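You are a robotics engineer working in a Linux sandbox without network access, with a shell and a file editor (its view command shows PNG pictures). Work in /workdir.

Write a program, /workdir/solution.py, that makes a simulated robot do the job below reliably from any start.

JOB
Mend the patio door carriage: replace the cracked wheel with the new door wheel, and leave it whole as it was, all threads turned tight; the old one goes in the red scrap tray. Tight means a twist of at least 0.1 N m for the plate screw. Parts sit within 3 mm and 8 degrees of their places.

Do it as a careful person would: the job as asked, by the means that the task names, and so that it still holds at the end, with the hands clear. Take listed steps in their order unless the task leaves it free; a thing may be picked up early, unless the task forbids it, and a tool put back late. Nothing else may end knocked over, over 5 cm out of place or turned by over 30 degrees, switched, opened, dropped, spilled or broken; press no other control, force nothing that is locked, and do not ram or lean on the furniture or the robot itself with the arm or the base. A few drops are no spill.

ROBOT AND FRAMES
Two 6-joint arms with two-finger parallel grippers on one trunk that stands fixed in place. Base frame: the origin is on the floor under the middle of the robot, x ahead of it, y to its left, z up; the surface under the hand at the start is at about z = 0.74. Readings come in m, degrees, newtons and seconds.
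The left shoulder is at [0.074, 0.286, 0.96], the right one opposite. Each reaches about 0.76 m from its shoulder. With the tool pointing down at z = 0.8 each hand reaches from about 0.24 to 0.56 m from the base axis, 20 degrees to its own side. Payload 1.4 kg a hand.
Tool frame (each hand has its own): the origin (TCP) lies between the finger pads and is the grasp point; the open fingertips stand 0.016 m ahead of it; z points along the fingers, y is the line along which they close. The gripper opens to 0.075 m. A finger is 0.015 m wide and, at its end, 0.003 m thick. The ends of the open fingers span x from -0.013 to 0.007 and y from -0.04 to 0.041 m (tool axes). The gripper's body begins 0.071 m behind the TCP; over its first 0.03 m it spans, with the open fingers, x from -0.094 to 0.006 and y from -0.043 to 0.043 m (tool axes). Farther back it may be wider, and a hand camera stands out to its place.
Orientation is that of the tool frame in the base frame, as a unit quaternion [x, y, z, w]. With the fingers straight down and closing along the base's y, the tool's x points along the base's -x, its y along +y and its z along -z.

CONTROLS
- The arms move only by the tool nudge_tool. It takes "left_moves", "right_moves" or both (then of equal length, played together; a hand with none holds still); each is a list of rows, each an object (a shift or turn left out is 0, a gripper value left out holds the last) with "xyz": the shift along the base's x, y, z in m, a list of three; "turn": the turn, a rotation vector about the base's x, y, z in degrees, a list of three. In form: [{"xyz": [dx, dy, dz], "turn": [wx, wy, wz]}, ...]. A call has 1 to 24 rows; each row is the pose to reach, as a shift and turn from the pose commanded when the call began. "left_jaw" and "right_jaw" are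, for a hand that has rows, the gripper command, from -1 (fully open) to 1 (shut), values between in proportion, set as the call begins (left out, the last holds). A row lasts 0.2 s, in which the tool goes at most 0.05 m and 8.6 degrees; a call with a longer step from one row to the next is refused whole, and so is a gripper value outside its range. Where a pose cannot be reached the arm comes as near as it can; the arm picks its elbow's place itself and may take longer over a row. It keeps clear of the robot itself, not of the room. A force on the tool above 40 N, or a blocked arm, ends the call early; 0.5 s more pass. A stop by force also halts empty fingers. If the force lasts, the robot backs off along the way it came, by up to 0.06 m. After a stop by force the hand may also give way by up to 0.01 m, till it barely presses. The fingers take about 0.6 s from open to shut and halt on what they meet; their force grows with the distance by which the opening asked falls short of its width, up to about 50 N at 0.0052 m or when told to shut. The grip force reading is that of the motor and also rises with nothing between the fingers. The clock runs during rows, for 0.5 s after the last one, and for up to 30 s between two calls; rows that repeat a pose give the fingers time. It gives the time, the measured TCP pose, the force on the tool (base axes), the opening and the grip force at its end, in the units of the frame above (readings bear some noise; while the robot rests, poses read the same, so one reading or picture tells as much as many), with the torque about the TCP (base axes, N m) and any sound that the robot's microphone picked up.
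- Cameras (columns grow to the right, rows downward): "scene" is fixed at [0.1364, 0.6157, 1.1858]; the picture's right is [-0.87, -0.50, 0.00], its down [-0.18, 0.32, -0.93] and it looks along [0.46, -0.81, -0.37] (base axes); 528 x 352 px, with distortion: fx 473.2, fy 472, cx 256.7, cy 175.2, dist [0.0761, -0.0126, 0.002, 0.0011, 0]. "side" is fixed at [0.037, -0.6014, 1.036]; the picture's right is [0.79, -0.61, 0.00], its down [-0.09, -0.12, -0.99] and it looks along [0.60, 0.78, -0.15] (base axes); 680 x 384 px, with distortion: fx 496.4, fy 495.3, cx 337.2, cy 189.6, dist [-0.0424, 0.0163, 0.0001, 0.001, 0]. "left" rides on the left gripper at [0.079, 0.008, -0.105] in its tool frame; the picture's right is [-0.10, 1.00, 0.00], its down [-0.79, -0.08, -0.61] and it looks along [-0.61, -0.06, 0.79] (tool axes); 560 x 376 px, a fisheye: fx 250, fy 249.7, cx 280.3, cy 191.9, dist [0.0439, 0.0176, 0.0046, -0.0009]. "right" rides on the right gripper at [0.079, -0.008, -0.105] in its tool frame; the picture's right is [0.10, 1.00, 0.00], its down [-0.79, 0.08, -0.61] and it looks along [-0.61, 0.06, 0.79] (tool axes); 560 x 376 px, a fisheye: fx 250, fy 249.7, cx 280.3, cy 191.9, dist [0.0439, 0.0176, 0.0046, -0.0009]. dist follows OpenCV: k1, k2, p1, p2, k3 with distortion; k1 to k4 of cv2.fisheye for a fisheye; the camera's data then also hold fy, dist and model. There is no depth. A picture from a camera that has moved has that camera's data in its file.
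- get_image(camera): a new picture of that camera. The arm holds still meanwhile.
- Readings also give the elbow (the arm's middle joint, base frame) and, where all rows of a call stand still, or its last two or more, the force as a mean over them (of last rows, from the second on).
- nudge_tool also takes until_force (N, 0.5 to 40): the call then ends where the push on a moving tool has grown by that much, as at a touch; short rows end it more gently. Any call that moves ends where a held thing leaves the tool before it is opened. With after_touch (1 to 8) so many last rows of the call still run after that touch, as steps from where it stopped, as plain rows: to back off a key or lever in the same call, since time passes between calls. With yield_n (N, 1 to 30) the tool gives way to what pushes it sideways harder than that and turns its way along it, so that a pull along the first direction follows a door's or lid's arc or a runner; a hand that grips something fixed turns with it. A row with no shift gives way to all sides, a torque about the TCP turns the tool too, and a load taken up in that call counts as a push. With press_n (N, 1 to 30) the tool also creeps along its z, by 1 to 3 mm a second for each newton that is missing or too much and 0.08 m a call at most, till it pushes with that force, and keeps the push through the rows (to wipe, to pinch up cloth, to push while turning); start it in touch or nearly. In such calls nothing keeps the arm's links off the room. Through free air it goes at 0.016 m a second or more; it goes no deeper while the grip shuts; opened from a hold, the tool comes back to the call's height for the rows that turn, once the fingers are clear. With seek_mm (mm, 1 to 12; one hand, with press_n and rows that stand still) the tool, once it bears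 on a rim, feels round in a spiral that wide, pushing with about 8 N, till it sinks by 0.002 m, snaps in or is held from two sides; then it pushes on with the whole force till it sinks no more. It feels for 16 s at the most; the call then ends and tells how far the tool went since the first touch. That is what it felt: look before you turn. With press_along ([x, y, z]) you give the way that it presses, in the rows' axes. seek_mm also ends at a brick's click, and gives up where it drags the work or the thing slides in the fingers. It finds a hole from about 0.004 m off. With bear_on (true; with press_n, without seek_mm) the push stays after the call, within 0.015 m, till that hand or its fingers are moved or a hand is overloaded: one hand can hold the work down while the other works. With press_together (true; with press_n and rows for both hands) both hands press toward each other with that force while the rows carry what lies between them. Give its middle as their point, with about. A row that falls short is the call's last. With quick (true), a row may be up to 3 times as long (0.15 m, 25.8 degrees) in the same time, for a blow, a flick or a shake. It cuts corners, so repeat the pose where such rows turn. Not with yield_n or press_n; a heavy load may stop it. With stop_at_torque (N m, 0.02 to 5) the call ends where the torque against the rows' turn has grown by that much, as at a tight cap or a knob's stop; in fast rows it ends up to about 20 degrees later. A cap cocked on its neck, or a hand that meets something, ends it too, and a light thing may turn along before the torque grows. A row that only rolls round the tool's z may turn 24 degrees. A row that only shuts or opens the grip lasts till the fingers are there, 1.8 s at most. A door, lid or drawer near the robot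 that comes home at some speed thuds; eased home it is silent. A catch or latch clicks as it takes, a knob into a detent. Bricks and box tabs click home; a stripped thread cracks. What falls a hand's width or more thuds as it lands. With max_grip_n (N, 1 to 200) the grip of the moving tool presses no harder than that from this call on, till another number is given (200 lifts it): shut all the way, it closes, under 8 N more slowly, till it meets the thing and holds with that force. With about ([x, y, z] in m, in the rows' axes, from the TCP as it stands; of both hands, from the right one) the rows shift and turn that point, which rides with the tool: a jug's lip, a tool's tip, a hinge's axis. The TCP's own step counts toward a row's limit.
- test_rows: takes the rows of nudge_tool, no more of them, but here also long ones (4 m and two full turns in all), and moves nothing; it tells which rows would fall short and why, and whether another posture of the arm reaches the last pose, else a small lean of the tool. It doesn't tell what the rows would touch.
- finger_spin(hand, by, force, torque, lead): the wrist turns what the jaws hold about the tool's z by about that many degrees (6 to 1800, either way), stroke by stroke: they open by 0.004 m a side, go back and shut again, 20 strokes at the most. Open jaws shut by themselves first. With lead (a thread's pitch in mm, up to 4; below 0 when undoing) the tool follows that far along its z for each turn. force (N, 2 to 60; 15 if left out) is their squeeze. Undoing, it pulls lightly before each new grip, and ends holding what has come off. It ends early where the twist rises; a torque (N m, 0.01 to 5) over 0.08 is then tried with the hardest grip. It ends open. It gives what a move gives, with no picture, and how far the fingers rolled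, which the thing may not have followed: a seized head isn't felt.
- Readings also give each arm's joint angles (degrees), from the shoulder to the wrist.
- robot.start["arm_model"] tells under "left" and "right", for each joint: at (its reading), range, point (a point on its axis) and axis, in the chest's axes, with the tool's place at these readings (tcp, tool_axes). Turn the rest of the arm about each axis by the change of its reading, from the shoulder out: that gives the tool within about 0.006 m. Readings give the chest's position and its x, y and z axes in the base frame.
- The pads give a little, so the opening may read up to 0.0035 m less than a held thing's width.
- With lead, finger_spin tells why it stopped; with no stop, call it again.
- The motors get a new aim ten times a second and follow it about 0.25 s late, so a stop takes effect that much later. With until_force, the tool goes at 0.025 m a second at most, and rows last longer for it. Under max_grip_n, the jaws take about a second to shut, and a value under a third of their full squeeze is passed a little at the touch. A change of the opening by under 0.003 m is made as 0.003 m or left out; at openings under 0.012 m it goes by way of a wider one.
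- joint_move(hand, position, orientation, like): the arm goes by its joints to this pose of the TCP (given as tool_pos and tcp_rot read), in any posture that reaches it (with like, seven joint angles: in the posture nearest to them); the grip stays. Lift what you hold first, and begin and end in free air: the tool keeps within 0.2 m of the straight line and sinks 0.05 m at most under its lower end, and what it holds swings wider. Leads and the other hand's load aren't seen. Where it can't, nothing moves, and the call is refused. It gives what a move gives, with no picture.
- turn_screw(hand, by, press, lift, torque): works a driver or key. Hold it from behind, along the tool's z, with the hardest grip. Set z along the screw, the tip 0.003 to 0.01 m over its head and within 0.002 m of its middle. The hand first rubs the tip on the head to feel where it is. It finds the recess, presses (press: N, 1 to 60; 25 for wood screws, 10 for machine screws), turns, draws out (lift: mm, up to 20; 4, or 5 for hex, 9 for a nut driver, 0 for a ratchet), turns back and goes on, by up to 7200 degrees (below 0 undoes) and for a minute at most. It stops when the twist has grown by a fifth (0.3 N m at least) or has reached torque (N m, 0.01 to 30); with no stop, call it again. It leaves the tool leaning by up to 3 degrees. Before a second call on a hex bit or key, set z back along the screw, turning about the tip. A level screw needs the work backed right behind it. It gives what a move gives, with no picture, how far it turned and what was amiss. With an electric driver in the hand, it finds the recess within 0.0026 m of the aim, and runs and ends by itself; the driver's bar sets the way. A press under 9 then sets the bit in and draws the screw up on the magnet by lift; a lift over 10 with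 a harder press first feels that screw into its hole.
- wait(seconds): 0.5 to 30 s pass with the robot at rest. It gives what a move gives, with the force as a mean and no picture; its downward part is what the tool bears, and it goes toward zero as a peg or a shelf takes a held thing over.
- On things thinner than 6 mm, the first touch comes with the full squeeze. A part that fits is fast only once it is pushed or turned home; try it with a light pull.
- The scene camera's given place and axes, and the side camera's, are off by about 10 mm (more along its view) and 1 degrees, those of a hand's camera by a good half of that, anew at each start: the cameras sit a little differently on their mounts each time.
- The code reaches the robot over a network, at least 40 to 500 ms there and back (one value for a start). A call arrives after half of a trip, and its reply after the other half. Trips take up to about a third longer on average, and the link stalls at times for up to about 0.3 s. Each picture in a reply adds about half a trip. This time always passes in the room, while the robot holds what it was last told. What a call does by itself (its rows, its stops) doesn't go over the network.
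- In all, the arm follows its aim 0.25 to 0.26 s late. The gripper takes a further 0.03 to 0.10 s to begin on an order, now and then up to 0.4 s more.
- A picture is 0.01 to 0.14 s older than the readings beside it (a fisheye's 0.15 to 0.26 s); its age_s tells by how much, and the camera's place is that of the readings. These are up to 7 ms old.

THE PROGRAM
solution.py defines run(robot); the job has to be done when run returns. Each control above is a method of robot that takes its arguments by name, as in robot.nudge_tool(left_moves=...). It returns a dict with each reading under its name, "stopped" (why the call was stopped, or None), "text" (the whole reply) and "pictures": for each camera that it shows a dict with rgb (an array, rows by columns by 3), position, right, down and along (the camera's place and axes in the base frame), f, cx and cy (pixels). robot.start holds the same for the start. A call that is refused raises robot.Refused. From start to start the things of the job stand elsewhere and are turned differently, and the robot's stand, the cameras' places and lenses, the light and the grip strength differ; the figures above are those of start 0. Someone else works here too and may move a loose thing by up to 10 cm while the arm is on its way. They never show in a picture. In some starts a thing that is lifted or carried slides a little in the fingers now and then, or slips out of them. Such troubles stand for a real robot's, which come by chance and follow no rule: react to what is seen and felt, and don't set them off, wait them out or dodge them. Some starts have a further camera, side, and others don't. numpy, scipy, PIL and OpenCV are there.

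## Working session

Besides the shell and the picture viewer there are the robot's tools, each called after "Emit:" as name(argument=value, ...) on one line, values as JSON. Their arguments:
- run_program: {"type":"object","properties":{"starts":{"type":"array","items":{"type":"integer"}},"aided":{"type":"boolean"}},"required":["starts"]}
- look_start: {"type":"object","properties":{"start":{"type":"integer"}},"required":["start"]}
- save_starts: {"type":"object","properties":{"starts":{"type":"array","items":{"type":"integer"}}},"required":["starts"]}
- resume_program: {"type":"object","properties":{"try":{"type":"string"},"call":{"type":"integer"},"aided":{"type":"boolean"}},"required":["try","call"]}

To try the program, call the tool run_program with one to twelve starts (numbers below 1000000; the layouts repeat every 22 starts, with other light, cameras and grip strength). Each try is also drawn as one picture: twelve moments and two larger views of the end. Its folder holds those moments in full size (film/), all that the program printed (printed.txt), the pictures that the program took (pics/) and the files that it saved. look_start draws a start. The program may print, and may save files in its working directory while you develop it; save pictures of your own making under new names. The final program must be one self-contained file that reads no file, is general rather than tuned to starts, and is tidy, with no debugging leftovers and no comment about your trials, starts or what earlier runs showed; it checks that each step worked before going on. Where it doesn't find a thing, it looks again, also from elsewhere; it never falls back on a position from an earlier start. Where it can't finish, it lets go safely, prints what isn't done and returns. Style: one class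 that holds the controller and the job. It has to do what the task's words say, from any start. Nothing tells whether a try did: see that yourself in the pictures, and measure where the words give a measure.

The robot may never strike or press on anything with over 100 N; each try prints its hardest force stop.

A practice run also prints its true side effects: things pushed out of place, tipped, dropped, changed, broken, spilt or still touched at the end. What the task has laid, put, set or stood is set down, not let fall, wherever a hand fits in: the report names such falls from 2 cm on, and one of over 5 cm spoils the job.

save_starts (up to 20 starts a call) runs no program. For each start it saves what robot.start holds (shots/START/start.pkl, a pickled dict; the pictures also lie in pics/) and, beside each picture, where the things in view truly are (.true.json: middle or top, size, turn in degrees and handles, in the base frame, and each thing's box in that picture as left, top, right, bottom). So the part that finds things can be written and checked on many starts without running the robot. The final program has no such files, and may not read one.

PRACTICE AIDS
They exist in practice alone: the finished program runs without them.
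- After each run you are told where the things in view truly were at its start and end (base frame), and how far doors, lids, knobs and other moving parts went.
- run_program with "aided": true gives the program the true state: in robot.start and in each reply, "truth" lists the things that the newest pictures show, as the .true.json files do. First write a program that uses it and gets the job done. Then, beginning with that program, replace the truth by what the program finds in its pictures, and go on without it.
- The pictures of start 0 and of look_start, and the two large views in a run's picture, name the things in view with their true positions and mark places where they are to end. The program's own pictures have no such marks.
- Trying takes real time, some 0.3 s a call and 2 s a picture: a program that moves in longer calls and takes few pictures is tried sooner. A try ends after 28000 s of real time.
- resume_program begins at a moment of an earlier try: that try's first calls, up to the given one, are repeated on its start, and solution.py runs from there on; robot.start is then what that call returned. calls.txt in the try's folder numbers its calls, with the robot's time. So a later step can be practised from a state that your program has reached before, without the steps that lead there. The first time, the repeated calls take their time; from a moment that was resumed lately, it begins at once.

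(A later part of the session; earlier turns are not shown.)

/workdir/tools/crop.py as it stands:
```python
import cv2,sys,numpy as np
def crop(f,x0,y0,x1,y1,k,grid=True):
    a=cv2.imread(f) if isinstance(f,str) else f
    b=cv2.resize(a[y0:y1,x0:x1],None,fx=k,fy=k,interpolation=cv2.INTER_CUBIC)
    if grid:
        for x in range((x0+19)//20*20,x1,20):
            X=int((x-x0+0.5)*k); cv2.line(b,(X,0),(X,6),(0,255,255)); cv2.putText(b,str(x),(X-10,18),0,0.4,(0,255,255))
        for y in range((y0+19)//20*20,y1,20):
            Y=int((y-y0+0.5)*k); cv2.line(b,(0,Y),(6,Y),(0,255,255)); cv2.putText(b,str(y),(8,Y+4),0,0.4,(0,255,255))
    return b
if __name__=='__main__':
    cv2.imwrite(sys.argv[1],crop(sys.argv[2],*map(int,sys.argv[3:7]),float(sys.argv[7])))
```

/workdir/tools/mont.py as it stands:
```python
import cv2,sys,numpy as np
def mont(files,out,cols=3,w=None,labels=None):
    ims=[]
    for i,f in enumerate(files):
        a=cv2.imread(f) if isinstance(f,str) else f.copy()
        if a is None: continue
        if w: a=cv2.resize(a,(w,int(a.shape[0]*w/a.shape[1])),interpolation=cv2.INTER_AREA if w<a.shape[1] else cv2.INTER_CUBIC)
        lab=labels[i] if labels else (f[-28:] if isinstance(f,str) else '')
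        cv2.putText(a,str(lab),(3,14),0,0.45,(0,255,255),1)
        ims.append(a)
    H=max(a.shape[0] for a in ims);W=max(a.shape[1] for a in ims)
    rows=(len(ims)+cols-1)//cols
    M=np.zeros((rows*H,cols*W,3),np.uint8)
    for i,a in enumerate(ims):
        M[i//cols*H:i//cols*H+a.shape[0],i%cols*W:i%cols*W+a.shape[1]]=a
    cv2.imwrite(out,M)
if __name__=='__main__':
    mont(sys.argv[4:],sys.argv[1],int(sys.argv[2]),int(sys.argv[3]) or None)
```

Emit:
run_program(starts=[100,101,102,103,104,105,106,107,108,109])

```text
start 100: the program ran to its end; ended at 651 s after 314 calls; force stops 0; side effects: none; picture: runs/067_start100/film.png
truly, at the start (base frame, m): door wheel middle [0.63, -0.015, 0.748], turned -135.0 degrees; door wheel middle [0.484, -0.14, 0.764], turned -90.0 degrees; side plate middle [0.49, -0.1, 0.788], turned -90.0 degrees; plate screw middle [0.49, -0.006, 0.782], turned -90.0 degrees; cracked wheel middle [0.484, -0.06, 0.764], turned -90.0 degrees; red scrap tray top [0.527, 0.141, 0.744], turned -25.0 degrees; carriage body middle [0.49, -0.1, 0.767], turned -90.0 degrees; electric cross screwdriver middle [0.56, -0.378, 0.899], turned -105.0 degrees; scrap tray middle [0.527, 0.141, 0.754], turned -115.0 degrees; way bar (green end pushed in: it drives in; red: o middle [0.556, -0.377, 0.848], slid to 0.005 (shut -0.005, open 0.005); electric cross screwdriver shaft middle [0.561, -0.379, 0.795], turned to -0.0 degrees (shut 0.0, open 360.0); tool block middle [0.561, -0.379, 0.775], turned -105.0 degrees
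truly, at the end (base frame, m): door wheel middle [0.485, -0.06, 0.764], turned -159.0 degrees; spacer ring middle [0.484, -0.06, 0.775], turned -89.0 degrees; door wheel middle [0.484, -0.14, 0.764], turned -90.0 degrees; spacer ring middle [0.484, -0.14, 0.775], turned -90.0 degrees; side plate middle [0.49, -0.1, 0.788], turned -91.0 degrees; plate screw middle [0.49, -0.006, 0.786], turned 177.0 degrees; cracked wheel middle [0.524, 0.143, 0.752], turned -120.0 degrees; red scrap tray top [0.527, 0.141, 0.744], turned -25.0 degrees; tool block middle [0.561, -0.379, 0.775], turned -105.0 degrees; carriage body middle [0.49, -0.1, 0.767], turned -90.0 degrees; scrap tray middle [0.527, 0.141, 0.754], turned -115.0 degrees
truly, parts that move: way bar (green end pushed in: it drives in; red: o slides from -5 (shut) to 5 (open) mm: 5 at the start, -5 to 5 on the way, -5 at the end; electric cross screwdriver shaft turns from 0 (shut) to 360 (open) degrees: -0 at the start, -0 to 8883.7 on the way, 8883.7 at the end
Trying again: the driver slipped out of the fingers.
Stopping: the driver can't be brought within reach. Not done: tighten the plate's screws, put the driver back.

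start 101: the program ran to its end; ended at 1527 s after 658 calls; force stops 0; side effects: none; picture: runs/067_start101/film.png
truly, at the start (base frame, m): door wheel middle [0.391, 0.006, 0.748], turned 1.0 degrees; door wheel middle [0.484, -0.14, 0.764], turned -90.0 degrees; side plate middle [0.49, -0.1, 0.788], turned -90.0 degrees; plate screw middle [0.49, -0.006, 0.782], turned -90.0 degrees; plate screw middle [0.49, -0.194, 0.782], turned -90.0 degrees; cracked wheel middle [0.484, -0.06, 0.764], turned -90.0 degrees; red scrap tray top [0.608, 0.112, 0.744], turned 3.0 degrees; electric cross screwdriver middle [0.525, -0.304, 0.899], turned -58.0 degrees; way bar (green end pushed in: it drives in; red: o middle [0.521, -0.306, 0.848], slid to 0.005 (shut -0.005, open 0.005); electric cross screwdriver shaft middle [0.526, -0.303, 0.795], turned to -0.0 degrees (shut 0.0, open 360.0); tool block middle [0.526, -0.303, 0.775], turned -58.0 degrees; carriage body middle [0.49, -0.1, 0.767], turned -90.0 degrees; scrap tray middle [0.608, 0.112, 0.754], turned -87.0 degrees
truly, at the end (base frame, m): door wheel middle [0.484, -0.06, 0.764], turned -43.0 degrees; door wheel middle [0.484, -0.14, 0.764], turned -92.0 degrees; side plate middle [0.49, -0.101, 0.788], turned -89.0 degrees; plate screw middle [0.477, -0.04, 0.79], turned -2.0 degrees; plate screw middle [0.492, -0.195, 0.786], turned -161.0 degrees; cracked wheel middle [0.613, 0.111, 0.752], turned -119.0 degrees; red scrap tray top [0.608, 0.112, 0.744], turned 3.0 degrees; electric cross screwdriver middle [0.529, -0.305, 0.899], turned -58.0 degrees; way bar (green end pushed in: it drives in; red: o middle [0.523, -0.307, 0.849], slid to 0.005 (shut -0.005, open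 0.005); electric cross screwdriver shaft middle [0.526, -0.304, 0.795], turned to 11193.1 degrees (shut 0.0, open 360.0); tool block middle [0.525, -0.304, 0.775], turned -57.0 degrees; carriage body middle [0.49, -0.1, 0.767], turned -90.0 degrees
truly, parts that move: way bar (green end pushed in: it drives in; red: o slides from -5 (shut) to 5 (open) mm: 5 at the start, -5 to 5 on the way, 5 at the end; electric cross screwdriver shaft turns from 0 (shut) to 360 (open) degrees: -0 at the start, -0 to 13085.4 on the way, 11193.1 at the end
Trying again: the new wheel is not where it was.
Trying again: the screw didn't go all the way.
Trying again: the screw didn't go all the way.
Trying again: the bit missed the recess.
Trying again: the screw didn't go all the way.
Trying again: the bit missed the recess.
Trying again: the screw didn't go all the way.
Trying again: the bit missed the recess.
Trying again: the screw didn't go all the way.
Trying again: the bit missed the recess.
Trying again: the screw didn't go all the way.
Trying again: the bit missed the recess.
Trying again: the bit missed the recess.
Stopping: the bit missed the recess. Not done: tighten the plate's screws, put the driver back.

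start 102: the program ran to its end; ended at 796 s after 376 calls; force stops 0; side effects: none; picture: runs/067_start102/film.png
truly, at the start (base frame, m): door wheel middle [0.358, -0.114, 0.748], turned 20.0 degrees; door wheel middle [0.484, -0.14, 0.764], turned -90.0 degrees; side plate middle [0.49, -0.1, 0.788], turned -90.0 degrees; plate screw middle [0.49, -0.006, 0.782], turned -90.0 degrees; plate screw middle [0.49, -0.194, 0.782], turned -90.0 degrees; cracked wheel middle [0.484, -0.06, 0.764], turned -90.0 degrees; red scrap tray top [0.622, 0.124, 0.744], turned -19.0 degrees; electric cross screwdriver middle [0.538, -0.317, 0.899], turned -94.0 degrees; way bar (green end pushed in: it drives in; red: o middle [0.533, -0.317, 0.848], slid to 0.005 (shut -0.005, open 0.005); electric cross screwdriver shaft middle [0.538, -0.317, 0.795], turned to -0.0 degrees (shut 0.0, open 360.0); carriage body middle [0.49, -0.1, 0.767], turned -90.0 degrees; tool block middle [0.539, -0.317, 0.775], turned -94.0 degrees; scrap tray middle [0.622, 0.124, 0.754], turned -109.0 degrees; leaflet middle [0.755, -0.211, 0.873], turned -93.0 degrees
truly, at the end (base frame, m): door wheel middle [0.483, -0.061, 0.764], turned -2.0 degrees; door wheel middle [0.484, -0.14, 0.764], turned -90.0 degrees; side plate middle [0.489, -0.101, 0.788], turned -90.0 degrees; plate screw middle [0.49, -0.006, 0.782], turned -81.0 degrees; plate screw middle [0.49, -0.194, 0.782], turned -121.0 degrees; cracked wheel middle [0.623, 0.123, 0.752], turned -120.0 degrees; red scrap tray top [0.622, 0.124, 0.744], turned -19.0 degrees; electric cross screwdriver middle [0.541, -0.318, 0.899], turned -94.0 degrees; way bar (green end pushed in: it drives in; red: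 o middle [0.534, -0.318, 0.849], slid to 0.005 (shut -0.005, open 0.005); electric cross screwdriver shaft middle [0.538, -0.318, 0.795], turned to 6813.5 degrees (shut 0.0, open 360.0); tool block middle [0.538, -0.317, 0.775], turned -94.0 degrees; carriage body middle [0.49, -0.1, 0.767], turned -90.0 degrees
truly, parts that move: way bar (green end pushed in: it drives in; red: o slides from -5 (shut) to 5 (open) mm: 5 at the start, -5 to 5 on the way, 5 at the end; electric cross screwdriver shaft turns from 0 (shut) to 360 (open) degrees: -0 at the start, -0 to 9966.8 on the way, 6813.5 at the end
The carriage is mended.

start 103: the program ran to its end; ended at 850 s after 384 calls; force stops 0; side effects: none; picture: runs/067_start103/film.png
truly, at the start (base frame, m): door wheel middle [0.395, -0.035, 0.748], turned 60.0 degrees; door wheel middle [0.484, -0.09, 0.764], turned -90.0 degrees; side plate middle [0.49, -0.05, 0.788], turned -90.0 degrees; plate screw middle [0.49, 0.044, 0.782], turned -90.0 degrees; plate screw middle [0.49, -0.144, 0.782], turned -90.0 degrees; cracked wheel middle [0.484, -0.01, 0.764], turned -90.0 degrees; red scrap tray top [0.494, 0.175, 0.744], turned 77.0 degrees; electric cross screwdriver middle [0.433, -0.301, 0.899], turned -89.0 degrees; way bar (green end pushed in: it drives in; red: o middle [0.429, -0.301, 0.848], slid to 0.005 (shut -0.005, open 0.005); scrap tray middle [0.494, 0.175, 0.754], turned -13.0 degrees; electric cross screwdriver shaft middle [0.434, -0.301, 0.795], turned to -0.0 degrees (shut 0.0, open 360.0); tool block middle [0.434, -0.301, 0.775], turned -89.0 degrees; carriage body middle [0.49, -0.05, 0.767], turned -90.0 degrees
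truly, at the end (base frame, m): door wheel middle [0.485, -0.01, 0.764], turned 31.0 degrees; door wheel middle [0.484, -0.09, 0.764], turned -91.0 degrees; side plate middle [0.49, -0.051, 0.788], turned -90.0 degrees; plate screw middle [0.49, 0.044, 0.782], turned -140.0 degrees; plate screw middle [0.49, -0.144, 0.782], turned 124.0 degrees; cracked wheel middle [0.492, 0.175, 0.752], turned -114.0 degrees; red scrap tray top [0.494, 0.175, 0.744], turned 77.0 degrees; electric cross screwdriver middle [0.433, -0.301, 0.899], turned -89.0 degrees; way bar (green end pushed in: it drives in; red: o middle [0.428, -0.301, 0.848], slid to 0.005 (shut -0.005, open 0.005); electric cross screwdriver shaft middle [0.434, -0.301, 0.795], turned to 8551.9 degrees (shut 0.0, open 360.0); tool block middle [0.434, -0.301, 0.775], turned -89.0 degrees; scrap tray middle [0.494, 0.175, 0.754], turned -13.0 degrees
truly, parts that move: way bar (green end pushed in: it drives in; red: o slides from -5 (shut) to 5 (open) mm: 5 at the start, -5 to 5 on the way, 5 at the end; electric cross screwdriver shaft turns from 0 (shut) to 360 (open) degrees: -0 at the start, -0 to 11611.2 on the way, 8551.9 at the end
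The carriage is mended.

start 104: the program ran to its end; ended at 1012 s after 436 calls; force stops 0; side effects: none; picture: runs/067_start104/film.png
truly, at the start (base frame, m): door wheel middle [0.373, -0.005, 0.748], turned -124.0 degrees; door wheel middle [0.484, -0.04, 0.764], turned -90.0 degrees; side plate middle [0.49, 0.0, 0.788], turned -90.0 degrees; plate screw middle [0.49, 0.094, 0.782], turned -90.0 degrees; plate screw middle [0.49, -0.094, 0.782], turned -90.0 degrees; cracked wheel middle [0.484, 0.04, 0.764], turned -90.0 degrees; red scrap tray top [0.62, 0.088, 0.744], turned -3.0 degrees; electric cross screwdriver middle [0.46, -0.232, 0.899], turned -63.0 degrees; way bar (green end pushed in: it drives in; red: o middle [0.455, -0.234, 0.848], slid to 0.005 (shut -0.005, open 0.005); electric cross screwdriver shaft middle [0.46, -0.231, 0.795], turned to -0.0 degrees (shut 0.0, open 360.0); tool block middle [0.46, -0.231, 0.775], turned -63.0 degrees; carriage body middle [0.49, 0.0, 0.767], turned -90.0 degrees; scrap tray middle [0.62, 0.088, 0.754], turned -93.0 degrees
truly, at the end (base frame, m): door wheel middle [0.485, 0.04, 0.764], turned -169.0 degrees; door wheel middle [0.484, -0.04, 0.764], turned -90.0 degrees; side plate middle [0.49, 0.0, 0.788], turned -90.0 degrees; plate screw middle [0.49, -0.094, 0.782], turned -148.0 degrees; cracked wheel middle [0.619, 0.09, 0.752], turned -116.0 degrees; red scrap tray top [0.62, 0.088, 0.744], turned -3.0 degrees; electric cross screwdriver middle [0.46, -0.236, 0.899], turned -60.0 degrees; way bar (green end pushed in: it drives in; red: o middle [0.454, -0.237, 0.849], slid to 0.005 (shut -0.005, open 0.005); electric cross screwdriver shaft middle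 [0.457, -0.234, 0.795], turned to 8034.4 degrees (shut 0.0, open 360.0); tool block middle [0.457, -0.233, 0.775], turned -60.0 degrees
truly, parts that move: way bar (green end pushed in: it drives in; red: o slides from -5 (shut) to 5 (open) mm: 5 at the start, -5 to 5 on the way, 5 at the end; electric cross screwdriver shaft turns from 0 (shut) to 360 (open) degrees: -0 at the start, -0 to 11169.7 on the way, 8034.4 at the end
Trying again: the spacer doesn't sit on its seat.
Trying again: the spacer is not where it was.
The carriage is mended.

start 105: the program ran to its end; ended at 837 s after 412 calls; force stops 0; side effects: none; picture: runs/067_start105/film.png
truly, at the start (base frame, m): door wheel middle [0.457, -0.181, 0.748], turned -127.0 degrees; door wheel middle [0.534, -0.24, 0.764], turned -90.0 degrees; side plate middle [0.54, -0.2, 0.788], turned -90.0 degrees; plate screw middle [0.54, -0.106, 0.782], turned -90.0 degrees; plate screw middle [0.54, -0.294, 0.782], turned -90.0 degrees; cracked wheel middle [0.534, -0.16, 0.764], turned -90.0 degrees; red scrap tray top [0.493, 0.01, 0.744], turned 129.0 degrees; carriage body middle [0.54, -0.2, 0.767], turned -90.0 degrees; electric cross screwdriver middle [0.648, -0.413, 0.899], turned -72.0 degrees; way bar (green end pushed in: it drives in; red: o middle [0.644, -0.415, 0.848], slid to 0.005 (shut -0.005, open 0.005); scrap tray middle [0.493, 0.01, 0.754], turned 39.0 degrees; electric cross screwdriver shaft middle [0.649, -0.413, 0.795], turned to -0.0 degrees (shut 0.0, open 360.0); tool block middle [0.649, -0.413, 0.775], turned -72.0 degrees
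truly, at the end (base frame, m): door wheel middle [0.534, -0.16, 0.764], turned -137.0 degrees; door wheel middle [0.534, -0.24, 0.764], turned -90.0 degrees; side plate middle [0.539, -0.201, 0.788], turned -90.0 degrees; plate screw middle [0.539, -0.106, 0.782], turned 60.0 degrees; plate screw middle [0.54, -0.294, 0.782], turned -136.0 degrees; cracked wheel middle [0.494, 0.011, 0.752], turned -70.0 degrees; red scrap tray top [0.493, 0.01, 0.744], turned 129.0 degrees; electric cross screwdriver middle [0.653, -0.412, 0.899], turned -71.0 degrees; way bar (green end pushed in: it drives in; red: o middle [0.647, -0.414, 0.849], slid to 0.005 (shut -0.005, open 0.005); carriage body middle [0.54, -0.2, 0.767], turned -90.0 degrees; electric cross screwdriver shaft middle [0.65, -0.413, 0.795], turned to 7216.2 degrees (shut 0.0, open 360.0)
truly, parts that move: way bar (green end pushed in: it drives in; red: o slides from -5 (shut) to 5 (open) mm: 5 at the start, -5 to 5 on the way, 5 at the end; electric cross screwdriver shaft turns from 0 (shut) to 360 (open) degrees: -0 at the start, -0 to 10429.1 on the way, 7216.2 at the end
The carriage is mended.

start 106: the program ran to its end; ended at 1209 s after 603 calls; force stops 0; side effects: none; picture: runs/067_start106/film.png
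truly, at the start (base frame, m): door wheel middle [0.374, -0.301, 0.748], turned 32.0 degrees; door wheel middle [0.484, -0.19, 0.764], turned -90.0 degrees; side plate middle [0.49, -0.15, 0.788], turned -90.0 degrees; plate screw middle [0.49, -0.056, 0.782], turned -90.0 degrees; plate screw middle [0.49, -0.244, 0.782], turned -90.0 degrees; cracked wheel middle [0.484, -0.11, 0.764], turned -90.0 degrees; red scrap tray top [0.621, -0.002, 0.744], turned -3.0 degrees; carriage body middle [0.49, -0.15, 0.767], turned -90.0 degrees; electric cross screwdriver middle [0.597, -0.351, 0.899], turned -83.0 degrees; way bar (green end pushed in: it drives in; red: o middle [0.593, -0.352, 0.848], slid to 0.005 (shut -0.005, open 0.005); electric cross screwdriver shaft middle [0.598, -0.351, 0.795], turned to -0.0 degrees (shut 0.0, open 360.0); tool block middle [0.598, -0.351, 0.775], turned -83.0 degrees; scrap tray middle [0.621, -0.002, 0.754], turned -93.0 degrees
truly, at the end (base frame, m): door wheel middle [0.484, -0.11, 0.764], turned 40.0 degrees; door wheel middle [0.484, -0.19, 0.764], turned -89.0 degrees; side plate middle [0.489, -0.15, 0.788], turned -90.0 degrees; plate screw middle [0.49, -0.056, 0.782], turned 173.0 degrees; plate screw middle [0.457, -0.325, 0.748], turned 5.0 degrees; cracked wheel middle [0.621, -0.004, 0.752], turned -73.0 degrees; red scrap tray top [0.621, -0.002, 0.744], turned -3.0 degrees; electric cross screwdriver middle [0.602, -0.353, 0.899], turned -83.0 degrees; way bar (green end pushed in: it drives in; red: o middle [0.596, -0.353, 0.849], slid to 0.005 (shut -0.005, open 0.005); electric cross screwdriver shaft middle [0.599, -0.351, 0.795], turned to 8565.0 degrees (shut 0.0, open 360.0); carriage body middle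 [0.49, -0.15, 0.767], turned -90.0 degrees; tool block middle [0.599, -0.351, 0.775], turned -83.0 degrees
truly, parts that move: way bar (green end pushed in: it drives in; red: o slides from -5 (shut) to 5 (open) mm: 5 at the start, -5 to 5 on the way, 5 at the end; electric cross screwdriver shaft turns from 0 (shut) to 360 (open) degrees: -0 at the start, -0 to 10155 on the way, 8565 at the end
Trying again: the bit missed the recess.
Trying again: the bit missed the recess.
Trying again: the bit missed the recess.
Trying again: the bit missed the recess.
Trying again: the bit missed the recess.
Trying again: the bit missed the recess.
Trying again: the bit missed the recess.
Trying again: the bit missed the recess.
Trying again: the bit missed the recess.
Trying again: the bit missed the recess.
Trying again: the bit missed the recess.
Trying again: the bit missed the recess.
Stopping: the bit missed the recess. Not done: tighten the plate's screws, put the driver back.

start 107: the program ran to its end; ended at 896 s after 370 calls; force stops 0; side effects: none; picture: runs/067_start107/film.png
truly, at the start (base frame, m): door wheel middle [0.306, -0.152, 0.748], turned -177.0 degrees; door wheel middle [0.434, -0.24, 0.764], turned -90.0 degrees; side plate middle [0.44, -0.2, 0.788], turned -90.0 degrees; plate screw middle [0.44, -0.106, 0.782], turned -90.0 degrees; plate screw middle [0.44, -0.294, 0.782], turned -90.0 degrees; cracked wheel middle [0.434, -0.16, 0.764], turned -90.0 degrees; red scrap tray top [0.563, -0.115, 0.744], turned 174.0 degrees; electric cross screwdriver middle [0.457, -0.454, 0.899], turned -109.0 degrees; way bar (green end pushed in: it drives in; red: o middle [0.453, -0.453, 0.848], slid to 0.005 (shut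 -0.005, open 0.005); electric cross screwdriver shaft middle [0.458, -0.454, 0.795], turned to -0.0 degrees (shut 0.0, open 360.0); tool block middle [0.458, -0.454, 0.775], turned -109.0 degrees; carriage body middle [0.44, -0.2, 0.767], turned -90.0 degrees; scrap tray middle [0.563, -0.115, 0.754], turned 84.0 degrees
truly, at the end (base frame, m): door wheel middle [0.435, -0.16, 0.764], turned 157.0 degrees; door wheel middle [0.434, -0.24, 0.764], turned -90.0 degrees; side plate middle [0.44, -0.2, 0.788], turned -90.0 degrees; plate screw middle [0.44, -0.106, 0.782], turned 57.0 degrees; plate screw middle [0.44, -0.294, 0.782], turned -143.0 degrees; cracked wheel middle [0.564, -0.115, 0.752], turned -78.0 degrees; red scrap tray top [0.563, -0.115, 0.744], turned 174.0 degrees; electric cross screwdriver middle [0.461, -0.454, 0.899], turned -108.0 degrees; way bar (green end pushed in: it drives in; red: o middle [0.455, -0.452, 0.849], slid to 0.005 (shut -0.005, open 0.005); electric cross screwdriver shaft middle [0.458, -0.454, 0.795], turned to 10826.1 degrees (shut 0.0, open 360.0); tool block middle [0.458, -0.454, 0.775], turned -109.0 degrees; carriage body middle [0.44, -0.2, 0.767], turned -90.0 degrees
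truly, parts that move: way bar (green end pushed in: it drives in; red: o slides from -5 (shut) to 5 (open) mm: 5 at the start, -5 to 5 on the way, 5 at the end; electric cross screwdriver shaft turns from 0 (shut) to 360 (open) degrees: -0 at the start, -0 to 13915.7 on the way, 10826.1 at the end
The carriage is mended.

start 108: the program ran to its end; ended at 841 s after 405 calls; force stops 0; side effects: none; picture: runs/067_start108/film.png
truly, at the start (base frame, m): door wheel middle [0.513, 0.181, 0.748], turned -84.0 degrees; door wheel middle [0.484, -0.04, 0.764], turned -90.0 degrees; side plate middle [0.49, 0.0, 0.788], turned -90.0 degrees; plate screw middle [0.49, 0.094, 0.782], turned -90.0 degrees; plate screw middle [0.49, -0.094, 0.782], turned -90.0 degrees; cracked wheel middle [0.484, 0.04, 0.764], turned -90.0 degrees; red scrap tray top [0.606, 0.066, 0.744], turned 90.0 degrees; carriage body middle [0.49, 0.0, 0.767], turned -90.0 degrees; electric cross screwdriver middle [0.558, -0.268, 0.899], turned -81.0 degrees; way bar (green end pushed in: it drives in; red: o middle [0.553, -0.268, 0.848], slid to 0.005 (shut -0.005, open 0.005); electric cross screwdriver shaft middle [0.558, -0.268, 0.795], turned to -0.0 degrees (shut 0.0, open 360.0); tool block middle [0.559, -0.268, 0.775], turned -81.0 degrees; scrap tray middle [0.606, 0.066, 0.754], turned 0.0 degrees
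truly, at the end (base frame, m): door wheel middle [0.484, 0.04, 0.764], turned -156.0 degrees; door wheel middle [0.484, -0.04, 0.764], turned -90.0 degrees; side plate middle [0.49, 0.0, 0.788], turned -90.0 degrees; plate screw middle [0.49, -0.094, 0.782], turned -65.0 degrees; cracked wheel middle [0.608, 0.064, 0.752], turned -133.0 degrees; red scrap tray top [0.606, 0.066, 0.744], turned 90.0 degrees; electric cross screwdriver middle [0.56, -0.27, 0.899], turned -82.0 degrees; way bar (green end pushed in: it drives in; red: o middle [0.554, -0.27, 0.849], slid to 0.005 (shut -0.005, open 0.005); electric cross screwdriver shaft middle [0.558, -0.268, 0.795], turned to 5882.8 degrees (shut 0.0, open 360.0); tool block middle [0.557, -0.268, 0.775], turned -81.0 degrees
truly, parts that move: way bar (green end pushed in: it drives in; red: o slides from -5 (shut) to 5 (open) mm: 5 at the start, -5 to 5 on the way, 5 at the end; electric cross screwdriver shaft turns from 0 (shut) to 360 (open) degrees: -0 at the start, -0 to 9032.3 on the way, 5882.8 at the end
The carriage is mended.

start 109: the program ran to its end; ended at 906 s after 404 calls; force stops 0; side effects: none; picture: runs/067_start109/film.png
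truly, at the start (base frame, m): door wheel middle [0.656, -0.072, 0.748], turned -86.0 degrees; door wheel middle [0.484, -0.14, 0.764], turned -90.0 degrees; side plate middle [0.49, -0.1, 0.788], turned -90.0 degrees; plate screw middle [0.49, -0.006, 0.782], turned -90.0 degrees; plate screw middle [0.49, -0.194, 0.782], turned -90.0 degrees; cracked wheel middle [0.484, -0.06, 0.764], turned -90.0 degrees; red scrap tray top [0.526, 0.142, 0.744], turned 19.0 degrees; electric cross screwdriver middle [0.531, -0.377, 0.899], turned -118.0 degrees; carriage body middle [0.49, -0.1, 0.767], turned -90.0 degrees; way bar (green end pushed in: it drives in; red: o middle [0.526, -0.375, 0.848], slid to 0.005 (shut -0.005, open 0.005); electric cross screwdriver shaft middle [0.531, -0.377, 0.795], turned to -0.0 degrees (shut 0.0, open 360.0); tool block middle [0.531, -0.377, 0.775], turned -118.0 degrees; scrap tray middle [0.526, 0.142, 0.754], turned -71.0 degrees
truly, at the end (base frame, m): door wheel middle [0.484, -0.06, 0.764], turned -128.0 degrees; door wheel middle [0.484, -0.14, 0.764], turned -93.0 degrees; side plate middle [0.49, -0.101, 0.788], turned -90.0 degrees; plate screw middle [0.49, -0.006, 0.782], turned 98.0 degrees; plate screw middle [0.49, -0.194, 0.782], turned 14.0 degrees; cracked wheel middle [0.531, 0.142, 0.752], turned -119.0 degrees; red scrap tray top [0.526, 0.142, 0.744], turned 19.0 degrees; electric cross screwdriver middle [0.534, -0.378, 0.899], turned -118.0 degrees; way bar (green end pushed in: it drives in; red: o middle [0.528, -0.375, 0.849], slid to 0.005 (shut -0.005, open 0.005); electric cross screwdriver shaft middle [0.531, -0.377, 0.795], turned to 8343.7 degrees (shut 0.0, open 360.0); tool block middle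 [0.531, -0.377, 0.775], turned -118.0 degrees; scrap tray middle [0.526, 0.142, 0.754], turned -71.0 degrees; carriage body middle [0.49, -0.1, 0.767], turned -90.0 degrees
truly, parts that move: way bar (green end pushed in: it drives in; red: o slides from -5 (shut) to 5 (open) mm: 5 at the start, -5 to 5 on the way, 5 at the end; electric cross screwdriver shaft turns from 0 (shut) to 360 (open) degrees: -0 at the start, -0 to 11492.3 on the way, 8343.7 at the end
The carriage is mended.
```

```bash
cd /workdir && ls runs/067_start101 && ls runs/067_start101/pics | grep png | tr '\n' ' ' && sed -n '1,3p' runs/067_start101/calls.txt | cut -c1-300; cat tools/dev.py | head -60
```

```text
calls.txt
film
film.png
pics
printed.txt
solution.py
000_left.png 000_right.png 000_scene.png 000_side.png 004_right.png 006_right.png 009_right.png 012_right.png 015_right.png 019_left.png 022_left.png 028_right.png 031_right.png 040_right.png 045_left.png 055_left.png 060_right.png 064_left.png 065_right.png 070_left.png 071_right.png 076_left.png 077_right.png 088_left.png 089_right.png 097_right.png 101_left.png 102_right.png 108_left.png 109_right.png 113_left.png 114_right.png 116_left.png 117_right.png 123_left.png 124_right.png 134_left.png 135_right.png 143_right.png 148_left.png 149_right.png 151_left.png 152_right.png 154_left.png 155_right.png 158_left.png 159_right.png 161_left.png 162_right.png 172_right.png 174_right.png 178_right.png 180_right.png 186_right.png 188_right.png 197_right.png 200_right.png 202_right.png 209_right.png 212_right.png 218_right.png 224_left.png 226_left.png 232_left.png 234_left.png 241_left.png 247_right.png 250_right.png 252_right.png 257_right.png 259_right.png 265_right.png 267_right.png 270_right.png 285_right.png 288_right.png 290_right.png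 298_right.png 301_right.png 303_right.png 311_right.png 314_right.png 316_right.png 322_right.png 325_right.png 327_right.png 338_right.png 343_right.png 345_right.png 351_right.png 356_left.png 363_left.png 367_right.png 371_left.png 372_right.png 376_left.png 377_right.png 383_left.png 384_right.png 390_left.png 391_right.png 399_right.png 402_left.png 403_right.png 405_left.png 406_right.png 408_left.png 409_right.png 413_left.png 414_right.png 424_left.png 425_right.png 436_right.png 440_left.png 441_right.png 443_left.png 444_right.png 449_left.png 450_right.png 454_right.png 457_left.png 458_right.png 462_left.png 463_right.png 465_left.png 466_right.png 469_left.png 470_right.png 475_left.png 476_right.png 485_left.png 486_right.png 494_right.png 497_left.png 498_right.png 500_left.png 501_right.png 505_left.png 506_right.png 510_right.png 514_left.png 515_right.png 517_left.png 518_right.png 520_left.png 521_right.png 523_left.png 524_right.png 528_left.png 529_right.png 538_left.png 539_right.png 547_right.png 550_left.png 551_right.png 553_left.png 554_right.png 558_left.png 559_right.png 563_right.png 566_left.png 567_right.png 569_left.png 570_right.png 575_left.png 576_right.png 580_left.png 581_right.png 598_left.png 599_right.png 607_right.png 610_left.png 611_right.png 613_left.png 614_right.png 618_left.png 619_right.png 624_left.png 625_right.png 629_right.png 632_left.png 633_right.png 636_left.png 637_right.png 639_left.png 640_right.png 644_left.png 645_right.png 654_left.png 655_right.png 662_right.png 665_left.png 666_right.png 668_left.png 669_right.png 675_left.png 676_right.png 680_right.png 683_left.png 684_right.png 686_left.png 687_right.png 691_left.png 692_right.png 697_right.png 701_left.png 702_right.png 705_left.png 706_right.png 708_left.png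 709_right.png 718_right.png 1 4.2 s nudge_tool
2 7.1 s nudge_tool
3 7.5 s get_image
import sys,glob,json,pickle,time,os
_fs=sorted(glob.glob('/workdir/src/[a-y]_*.py'))
exec(''.join(open(f).read() for f in _fs))
np.set_printoptions(precision=4,suppress=True,linewidth=170)
sys.path.insert(0,'/workdir/tools')
from mont import mont
from crop import crop
def load(f):
    d=json.load(open(f[:-4]+'.json')); d['rgb']=cv2.imread(f)[...,::-1].copy(); d['file']=f
    return make_view(d)
def draw(view,items,k=3,roi=None,pad=15,col=(0,255,0)):
    pts=[project(view,apply(at,visible_edges(view,sh,at)[0])) for sh,at in items]
    allp=np.vstack(pts+[np.zeros((0,2))])
    H,W=view['rgb'].shape[:2]
    if roi is None:
        roi=(0,0,W,H) if not len(allp) else (int(max(0,allp[:,0].min()-pad)),int(max(0,allp[:,1].min()-pad)),int(min(W,allp[:,0].max()+pad)),int(min(H,allp[:,1].max()+pad)))
    if k>20: k=min(k/(roi[2]-roi[0]),0.75*k/(roi[3]-roi[1]))
    b=crop(np.ascontiguousarray(view['rgb'][...,::-1]),*roi,k)
    for i,p in enumerate(pts):
        for u in p:
            cv2.circle(b,tuple(np.round(((u-roi[:2]+0.5)*k-0.5)*16).astype(int).tolist()),16,[col,(255,0,255),(0,255,255),(255,255,0)][i%4],-1,cv2.LINE_AA,4)
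    return b
def fmt(g): return np.round(np.r_[g[:3]/MM,g[3:]/DEG],2)
def bundle(make,D,views,ats,free,iters=6,doubt=None,reach=2,shared=False,quiet=False):
    """refine dims D[free] and per-view (or shared) poses"""
    D=dict(D); ats=[a.copy() for a in ats]
    nv=1 if shared else len(views)
    P=np.linalg.inv(spread(20,10) if doubt is None else doubt)
    for it in range(iters):
        sh=make(D); shs=[make({**D,k:D[k]+1e-7}) for k in free]
        n=len(free)+6*nv; H=np.zeros((n,n)); g=np.zeros(n); res=[]
        for i,(v,at) in enumerate(zip(views,ats)):
            j=0 if shared else i
            eye=v['pose'][:3,3]; le=apply(inv(at),eye)
            E=edge_points(sh,le); pts=apply(at,E[:,:3]); keep=in_sight(v,pts)&~hidden(eye,pts,sh,at)
            if keep.sum()<3: continue
            pts=pts[keep]; u=project(v,pts); t=unit(project(v,pts+1e-5*E[keep,3:]@at[:3,:3].T)-u); nn=t[:,::-1]*(1,-1)
            off,w=find_edges(v,u,nn,reach); w=w/(1+(off/(0.4*reach))**2)**2
            J=np.zeros((len(u),n))
            for a,s2 in enumerate(shs):
                E2=edge_points(s2,le)
                if len(E2)==len(E): J[:,a]=((project(v,apply(at,E2[keep,:3]))-u)*nn).sum(1)/1e-7
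            for a in range(6):
                J[:,len(free)+6*j+a]=((project(v,apply(twist(1e-6*np.eye(6)[a],at[:3,3]),pts))-u)*nn).sum(1)/1e-6
            H+=J.T@(J*w[:,None]); g+=J.T@(w*off); res.append((w*off**2).sum()/w.sum())
        for j in range(nv): H[len(free)+6*j:len(free)+6*j+6,len(free)+6*j:len(free)+6*j+6]+=P
        H[np.arange(len(free)),np.arange(len(free))]+=1/.005**2
        x=np.linalg.solve(H,g)
        for a,k in enumerate(free): D[k]+=x[a]
        for i in range(len(views)):
            j=0 if shared else i
            ats[i]=moved(ats[i],x[len(free)+6*j:len(free)+6*j+6])
    sd=np.sqrt(np.diag(np.linalg.inv(H)))
    if not quiet: print('rms',round(float(np.sqrt(np.mean(res))),3),' '.join(f'{k}={D[k]*1000:.2f}({sd[a]*1000:.2f})' for a,k in enumerate(free)))
    return D,ats
def layout(s):
    th={}
    for k in (s,s+22,s-22):
        for f in glob.glob(f'/workdir/shots/{k}/pics/*.true.json'):
            for t in json.load(open(f))['things']:
```

View /workdir/runs/067_start106/film.png

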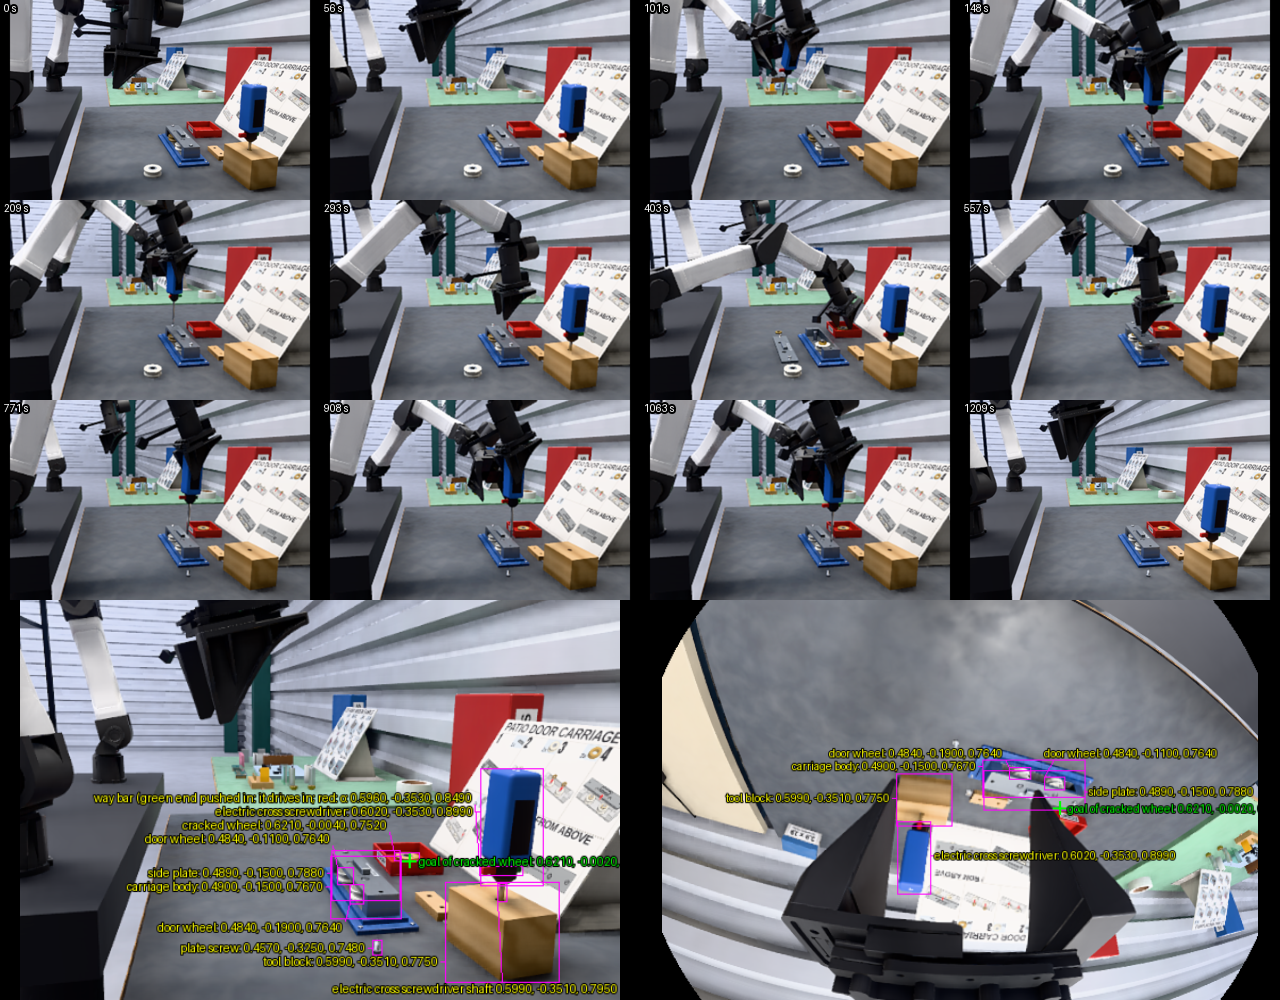

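```bash
cd /workdir && cat tools/mont.py tools/crop.py | head -40; ls runs/067_start106/pics | grep png | tr '\n' ' ' | cut -c1-1900; echo; sed -n '245,330p' runs/067_start106/calls.txt | cut -c1-60 | paste - - - -
```

```text
import cv2,sys,numpy as np
def mont(files,out,cols=3,w=None,labels=None):
    ims=[]
    for i,f in enumerate(files):
        a=cv2.imread(f) if isinstance(f,str) else f.copy()
        if a is None: continue
        if w: a=cv2.resize(a,(w,int(a.shape[0]*w/a.shape[1])),interpolation=cv2.INTER_AREA if w<a.shape[1] else cv2.INTER_CUBIC)
        lab=labels[i] if labels else (f[-28:] if isinstance(f,str) else '')
        cv2.putText(a,str(lab),(3,14),0,0.45,(0,255,255),1)
        ims.append(a)
    H=max(a.shape[0] for a in ims);W=max(a.shape[1] for a in ims)
    rows=(len(ims)+cols-1)//cols
    M=np.zeros((rows*H,cols*W,3),np.uint8)
    for i,a in enumerate(ims):
        M[i//cols*H:i//cols*H+a.shape[0],i%cols*W:i%cols*W+a.shape[1]]=a
    cv2.imwrite(out,M)
if __name__=='__main__':
    mont(sys.argv[4:],sys.argv[1],int(sys.argv[2]),int(sys.argv[3]) or None)
import cv2,sys,numpy as np
def crop(f,x0,y0,x1,y1,k,grid=True):
    a=cv2.imread(f) if isinstance(f,str) else f
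    b=cv2.resize(a[y0:y1,x0:x1],None,fx=k,fy=k,interpolation=cv2.INTER_CUBIC)
    if grid:
        for x in range((x0+19)//20*20,x1,20):
            X=int((x-x0+0.5)*k); cv2.line(b,(X,0),(X,6),(0,255,255)); cv2.putText(b,str(x),(X-10,18),0,0.4,(0,255,255))
        for y in range((y0+19)//20*20,y1,20):
            Y=int((y-y0+0.5)*k); cv2.line(b,(0,Y),(6,Y),(0,255,255)); cv2.putText(b,str(y),(8,Y+4),0,0.4,(0,255,255))
    return b
if __name__=='__main__':
    cv2.imwrite(sys.argv[1],crop(sys.argv[2],*map(int,sys.argv[3:7]),float(sys.argv[7])))
000_left.png 000_right.png 000_scene.png 000_side.png 004_right.png 006_right.png 009_right.png 012_right.png 014_right.png 018_left.png 021_left.png 028_right.png 031_right.png 039_right.png 044_left.png 053_left.png 059_right.png 064_left.png 065_right.png 067_left.png 068_right.png 075_left.png 076_right.png 086_left.png 087_right.png 096_right.png 100_left.png 101_right.png 104_left.png 105_right.png 111_left.png 112_right.png 117_left.png 118_right.png 128_left.png 129_right.png 138_right.png 142_left.png 143_right.png 148_left.png 149_right.png 152_left.png 153_right.png 163_right.png 165_right.png 169_right.png 171_right.png 179_right.png 181_right.png 187_right.png 191_right.png 193_right.png 200_right.png 203_right.png 211_right.png 214_right.png 216_right.png 223_right.png 225_right.png 233_right.png 237_right.png 239_right.png 247_right.png 249_right.png 251_right.png 263_right.png 267_right.png 269_right.png 275_right.png 278_right.png 280_right.png 287_right.png 290_right.png 293_right.png 298_right.png 300_right.png 302_right.png 312_right.png 316_right.png 318_right.png 325_right.png 329_left.png 337_left.png 341_right.png 344_left.png 345_right.png 347_left.png 348_right.png 352_left.png 353_right.png 359_right.png 362_left.png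 363_right.png 369_left.png 370_right.png 372_left.png 373_right.png 378_left.png 379_right.png 387_left.png 388_right.png 395_right.png 399_left.png 400_right.png 403_left.png 404_right.png 406_left.png 407_right.png 409_left.png 410_right.png 415_left.png 416_right.png 421_right.png 425_left.png 426_right.png 429_left.png 430_right.png 434_left.png 435_right.png 441_left.png 442_right.png 447_right.png 450_left.png 451_right.png 453_left.png 454_right.png 459_left.png 460_right.png 464_right.png 469_left.png 470_right.png 473_left.png 474_right.png 476_left.png 477_right.png 482_left.png 483_right.png 488_right.png 492_left.png

245 515.8 s nudge_tool	246 518.4 s nudge_tool	247 518.5 s get_image	248 520.4 s nudge_tool
249 524.6 s nudge_tool	250 524.8 s get_image	251 528.7 s nudge_tool	252 528.8 s get_image
253 531.3 s nudge_tool	254 532.3 s nudge_tool	255 535.0 s nudge_tool	256 537.4 s nudge_tool
257 537.5 s get_image	258 542.4 s nudge_tool	259 542.5 s get_image	260 546.2 s nudge_tool
261 546.3 s get_image	262 550.1 s nudge_tool	263 553.3 s nudge_tool	264 556.6 s nudge_tool
265 558.4 s nudge_tool	266 559.4 s nudge_tool	267 560.5 s nudge_tool	268 561.9 s nudge_tool
269 564.6 s nudge_tool	270 564.7 s get_image	271 566.6 s nudge_tool	272 572.6 s nudge_tool
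273 573.4 s nudge_tool	274 573.5 s get_image	275 578.3 s nudge_tool	276 578.4 s get_image
277 583.2 s nudge_tool	278 585.6 s nudge_tool	279 588.9 s nudge_tool	280 594.4 s nudge_tool
281 595.6 s nudge_tool	282 595.8 s get_image	283 597.3 s nudge_tool	284 601.4 s nudge_tool
285 605.0 s nudge_tool	286 605.1 s get_image	287 608.8 s nudge_tool	288 610.8 s nudge_tool
289 614.5 s nudge_tool	290 615.9 s nudge_tool	291 617.5 s nudge_tool	292 620.8 s nudge_tool
293 620.9 s get_image	294 622.8 s nudge_tool	295 627.1 s nudge_tool	296 632.2 s nudge_tool
297 632.3 s get_image	298 636.6 s nudge_tool	299 642.1 s nudge_tool	300 642.3 s get_image
301 642.5 s get_image	302 646.3 s nudge_tool	303 646.5 s get_image	304 646.7 s get_image
305 648.5 s nudge_tool	306 649.8 s nudge_tool	307 650.8 s nudge_tool	308 650.9 s get_image
309 651.2 s get_image	310 653.9 s nudge_tool	311 659.4 s nudge_tool	312 660.2 s nudge_tool
313 664.9 s nudge_tool	314 665.0 s get_image	315 669.3 s nudge_tool	316 674.5 s nudge_tool
317 674.6 s get_image	318 674.9 s get_image	319 679.0 s nudge_tool	320 682.3 s nudge_tool
321 685.5 s nudge_tool	322 688.7 s nudge_tool	323 688.9 s get_image	324 689.2 s get_image
325 693.0 s nudge_tool	326 693.1 s get_image	327 693.5 s get_image	328 695.5 s nudge_tool
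329 696.7 s nudge_tool	330 698.0 s nudge_tool		
```

```bash
cd /workdir && python3 - <<'EOF'
import sys; sys.path.insert(0,'tools')
from mont import mont
import cv2
fs=['runs/067_start106/pics/%s_right.png'%n for n in ('287','290','293','298','300','302','312')]
fs+=['runs/067_start101/pics/%s_right.png'%n for n in ('311','314','316','322','325','327','338')]
ims=[cv2.resize(cv2.imread(f)[60:260,60:500],None,fx=1.6,fy=1.6,interpolation=cv2.INTER_CUBIC) for f in fs]
mont(ims,'/tmp/m.png',2,None,[f[5:] for f in fs])
EOF
```

```text
(no output)
```

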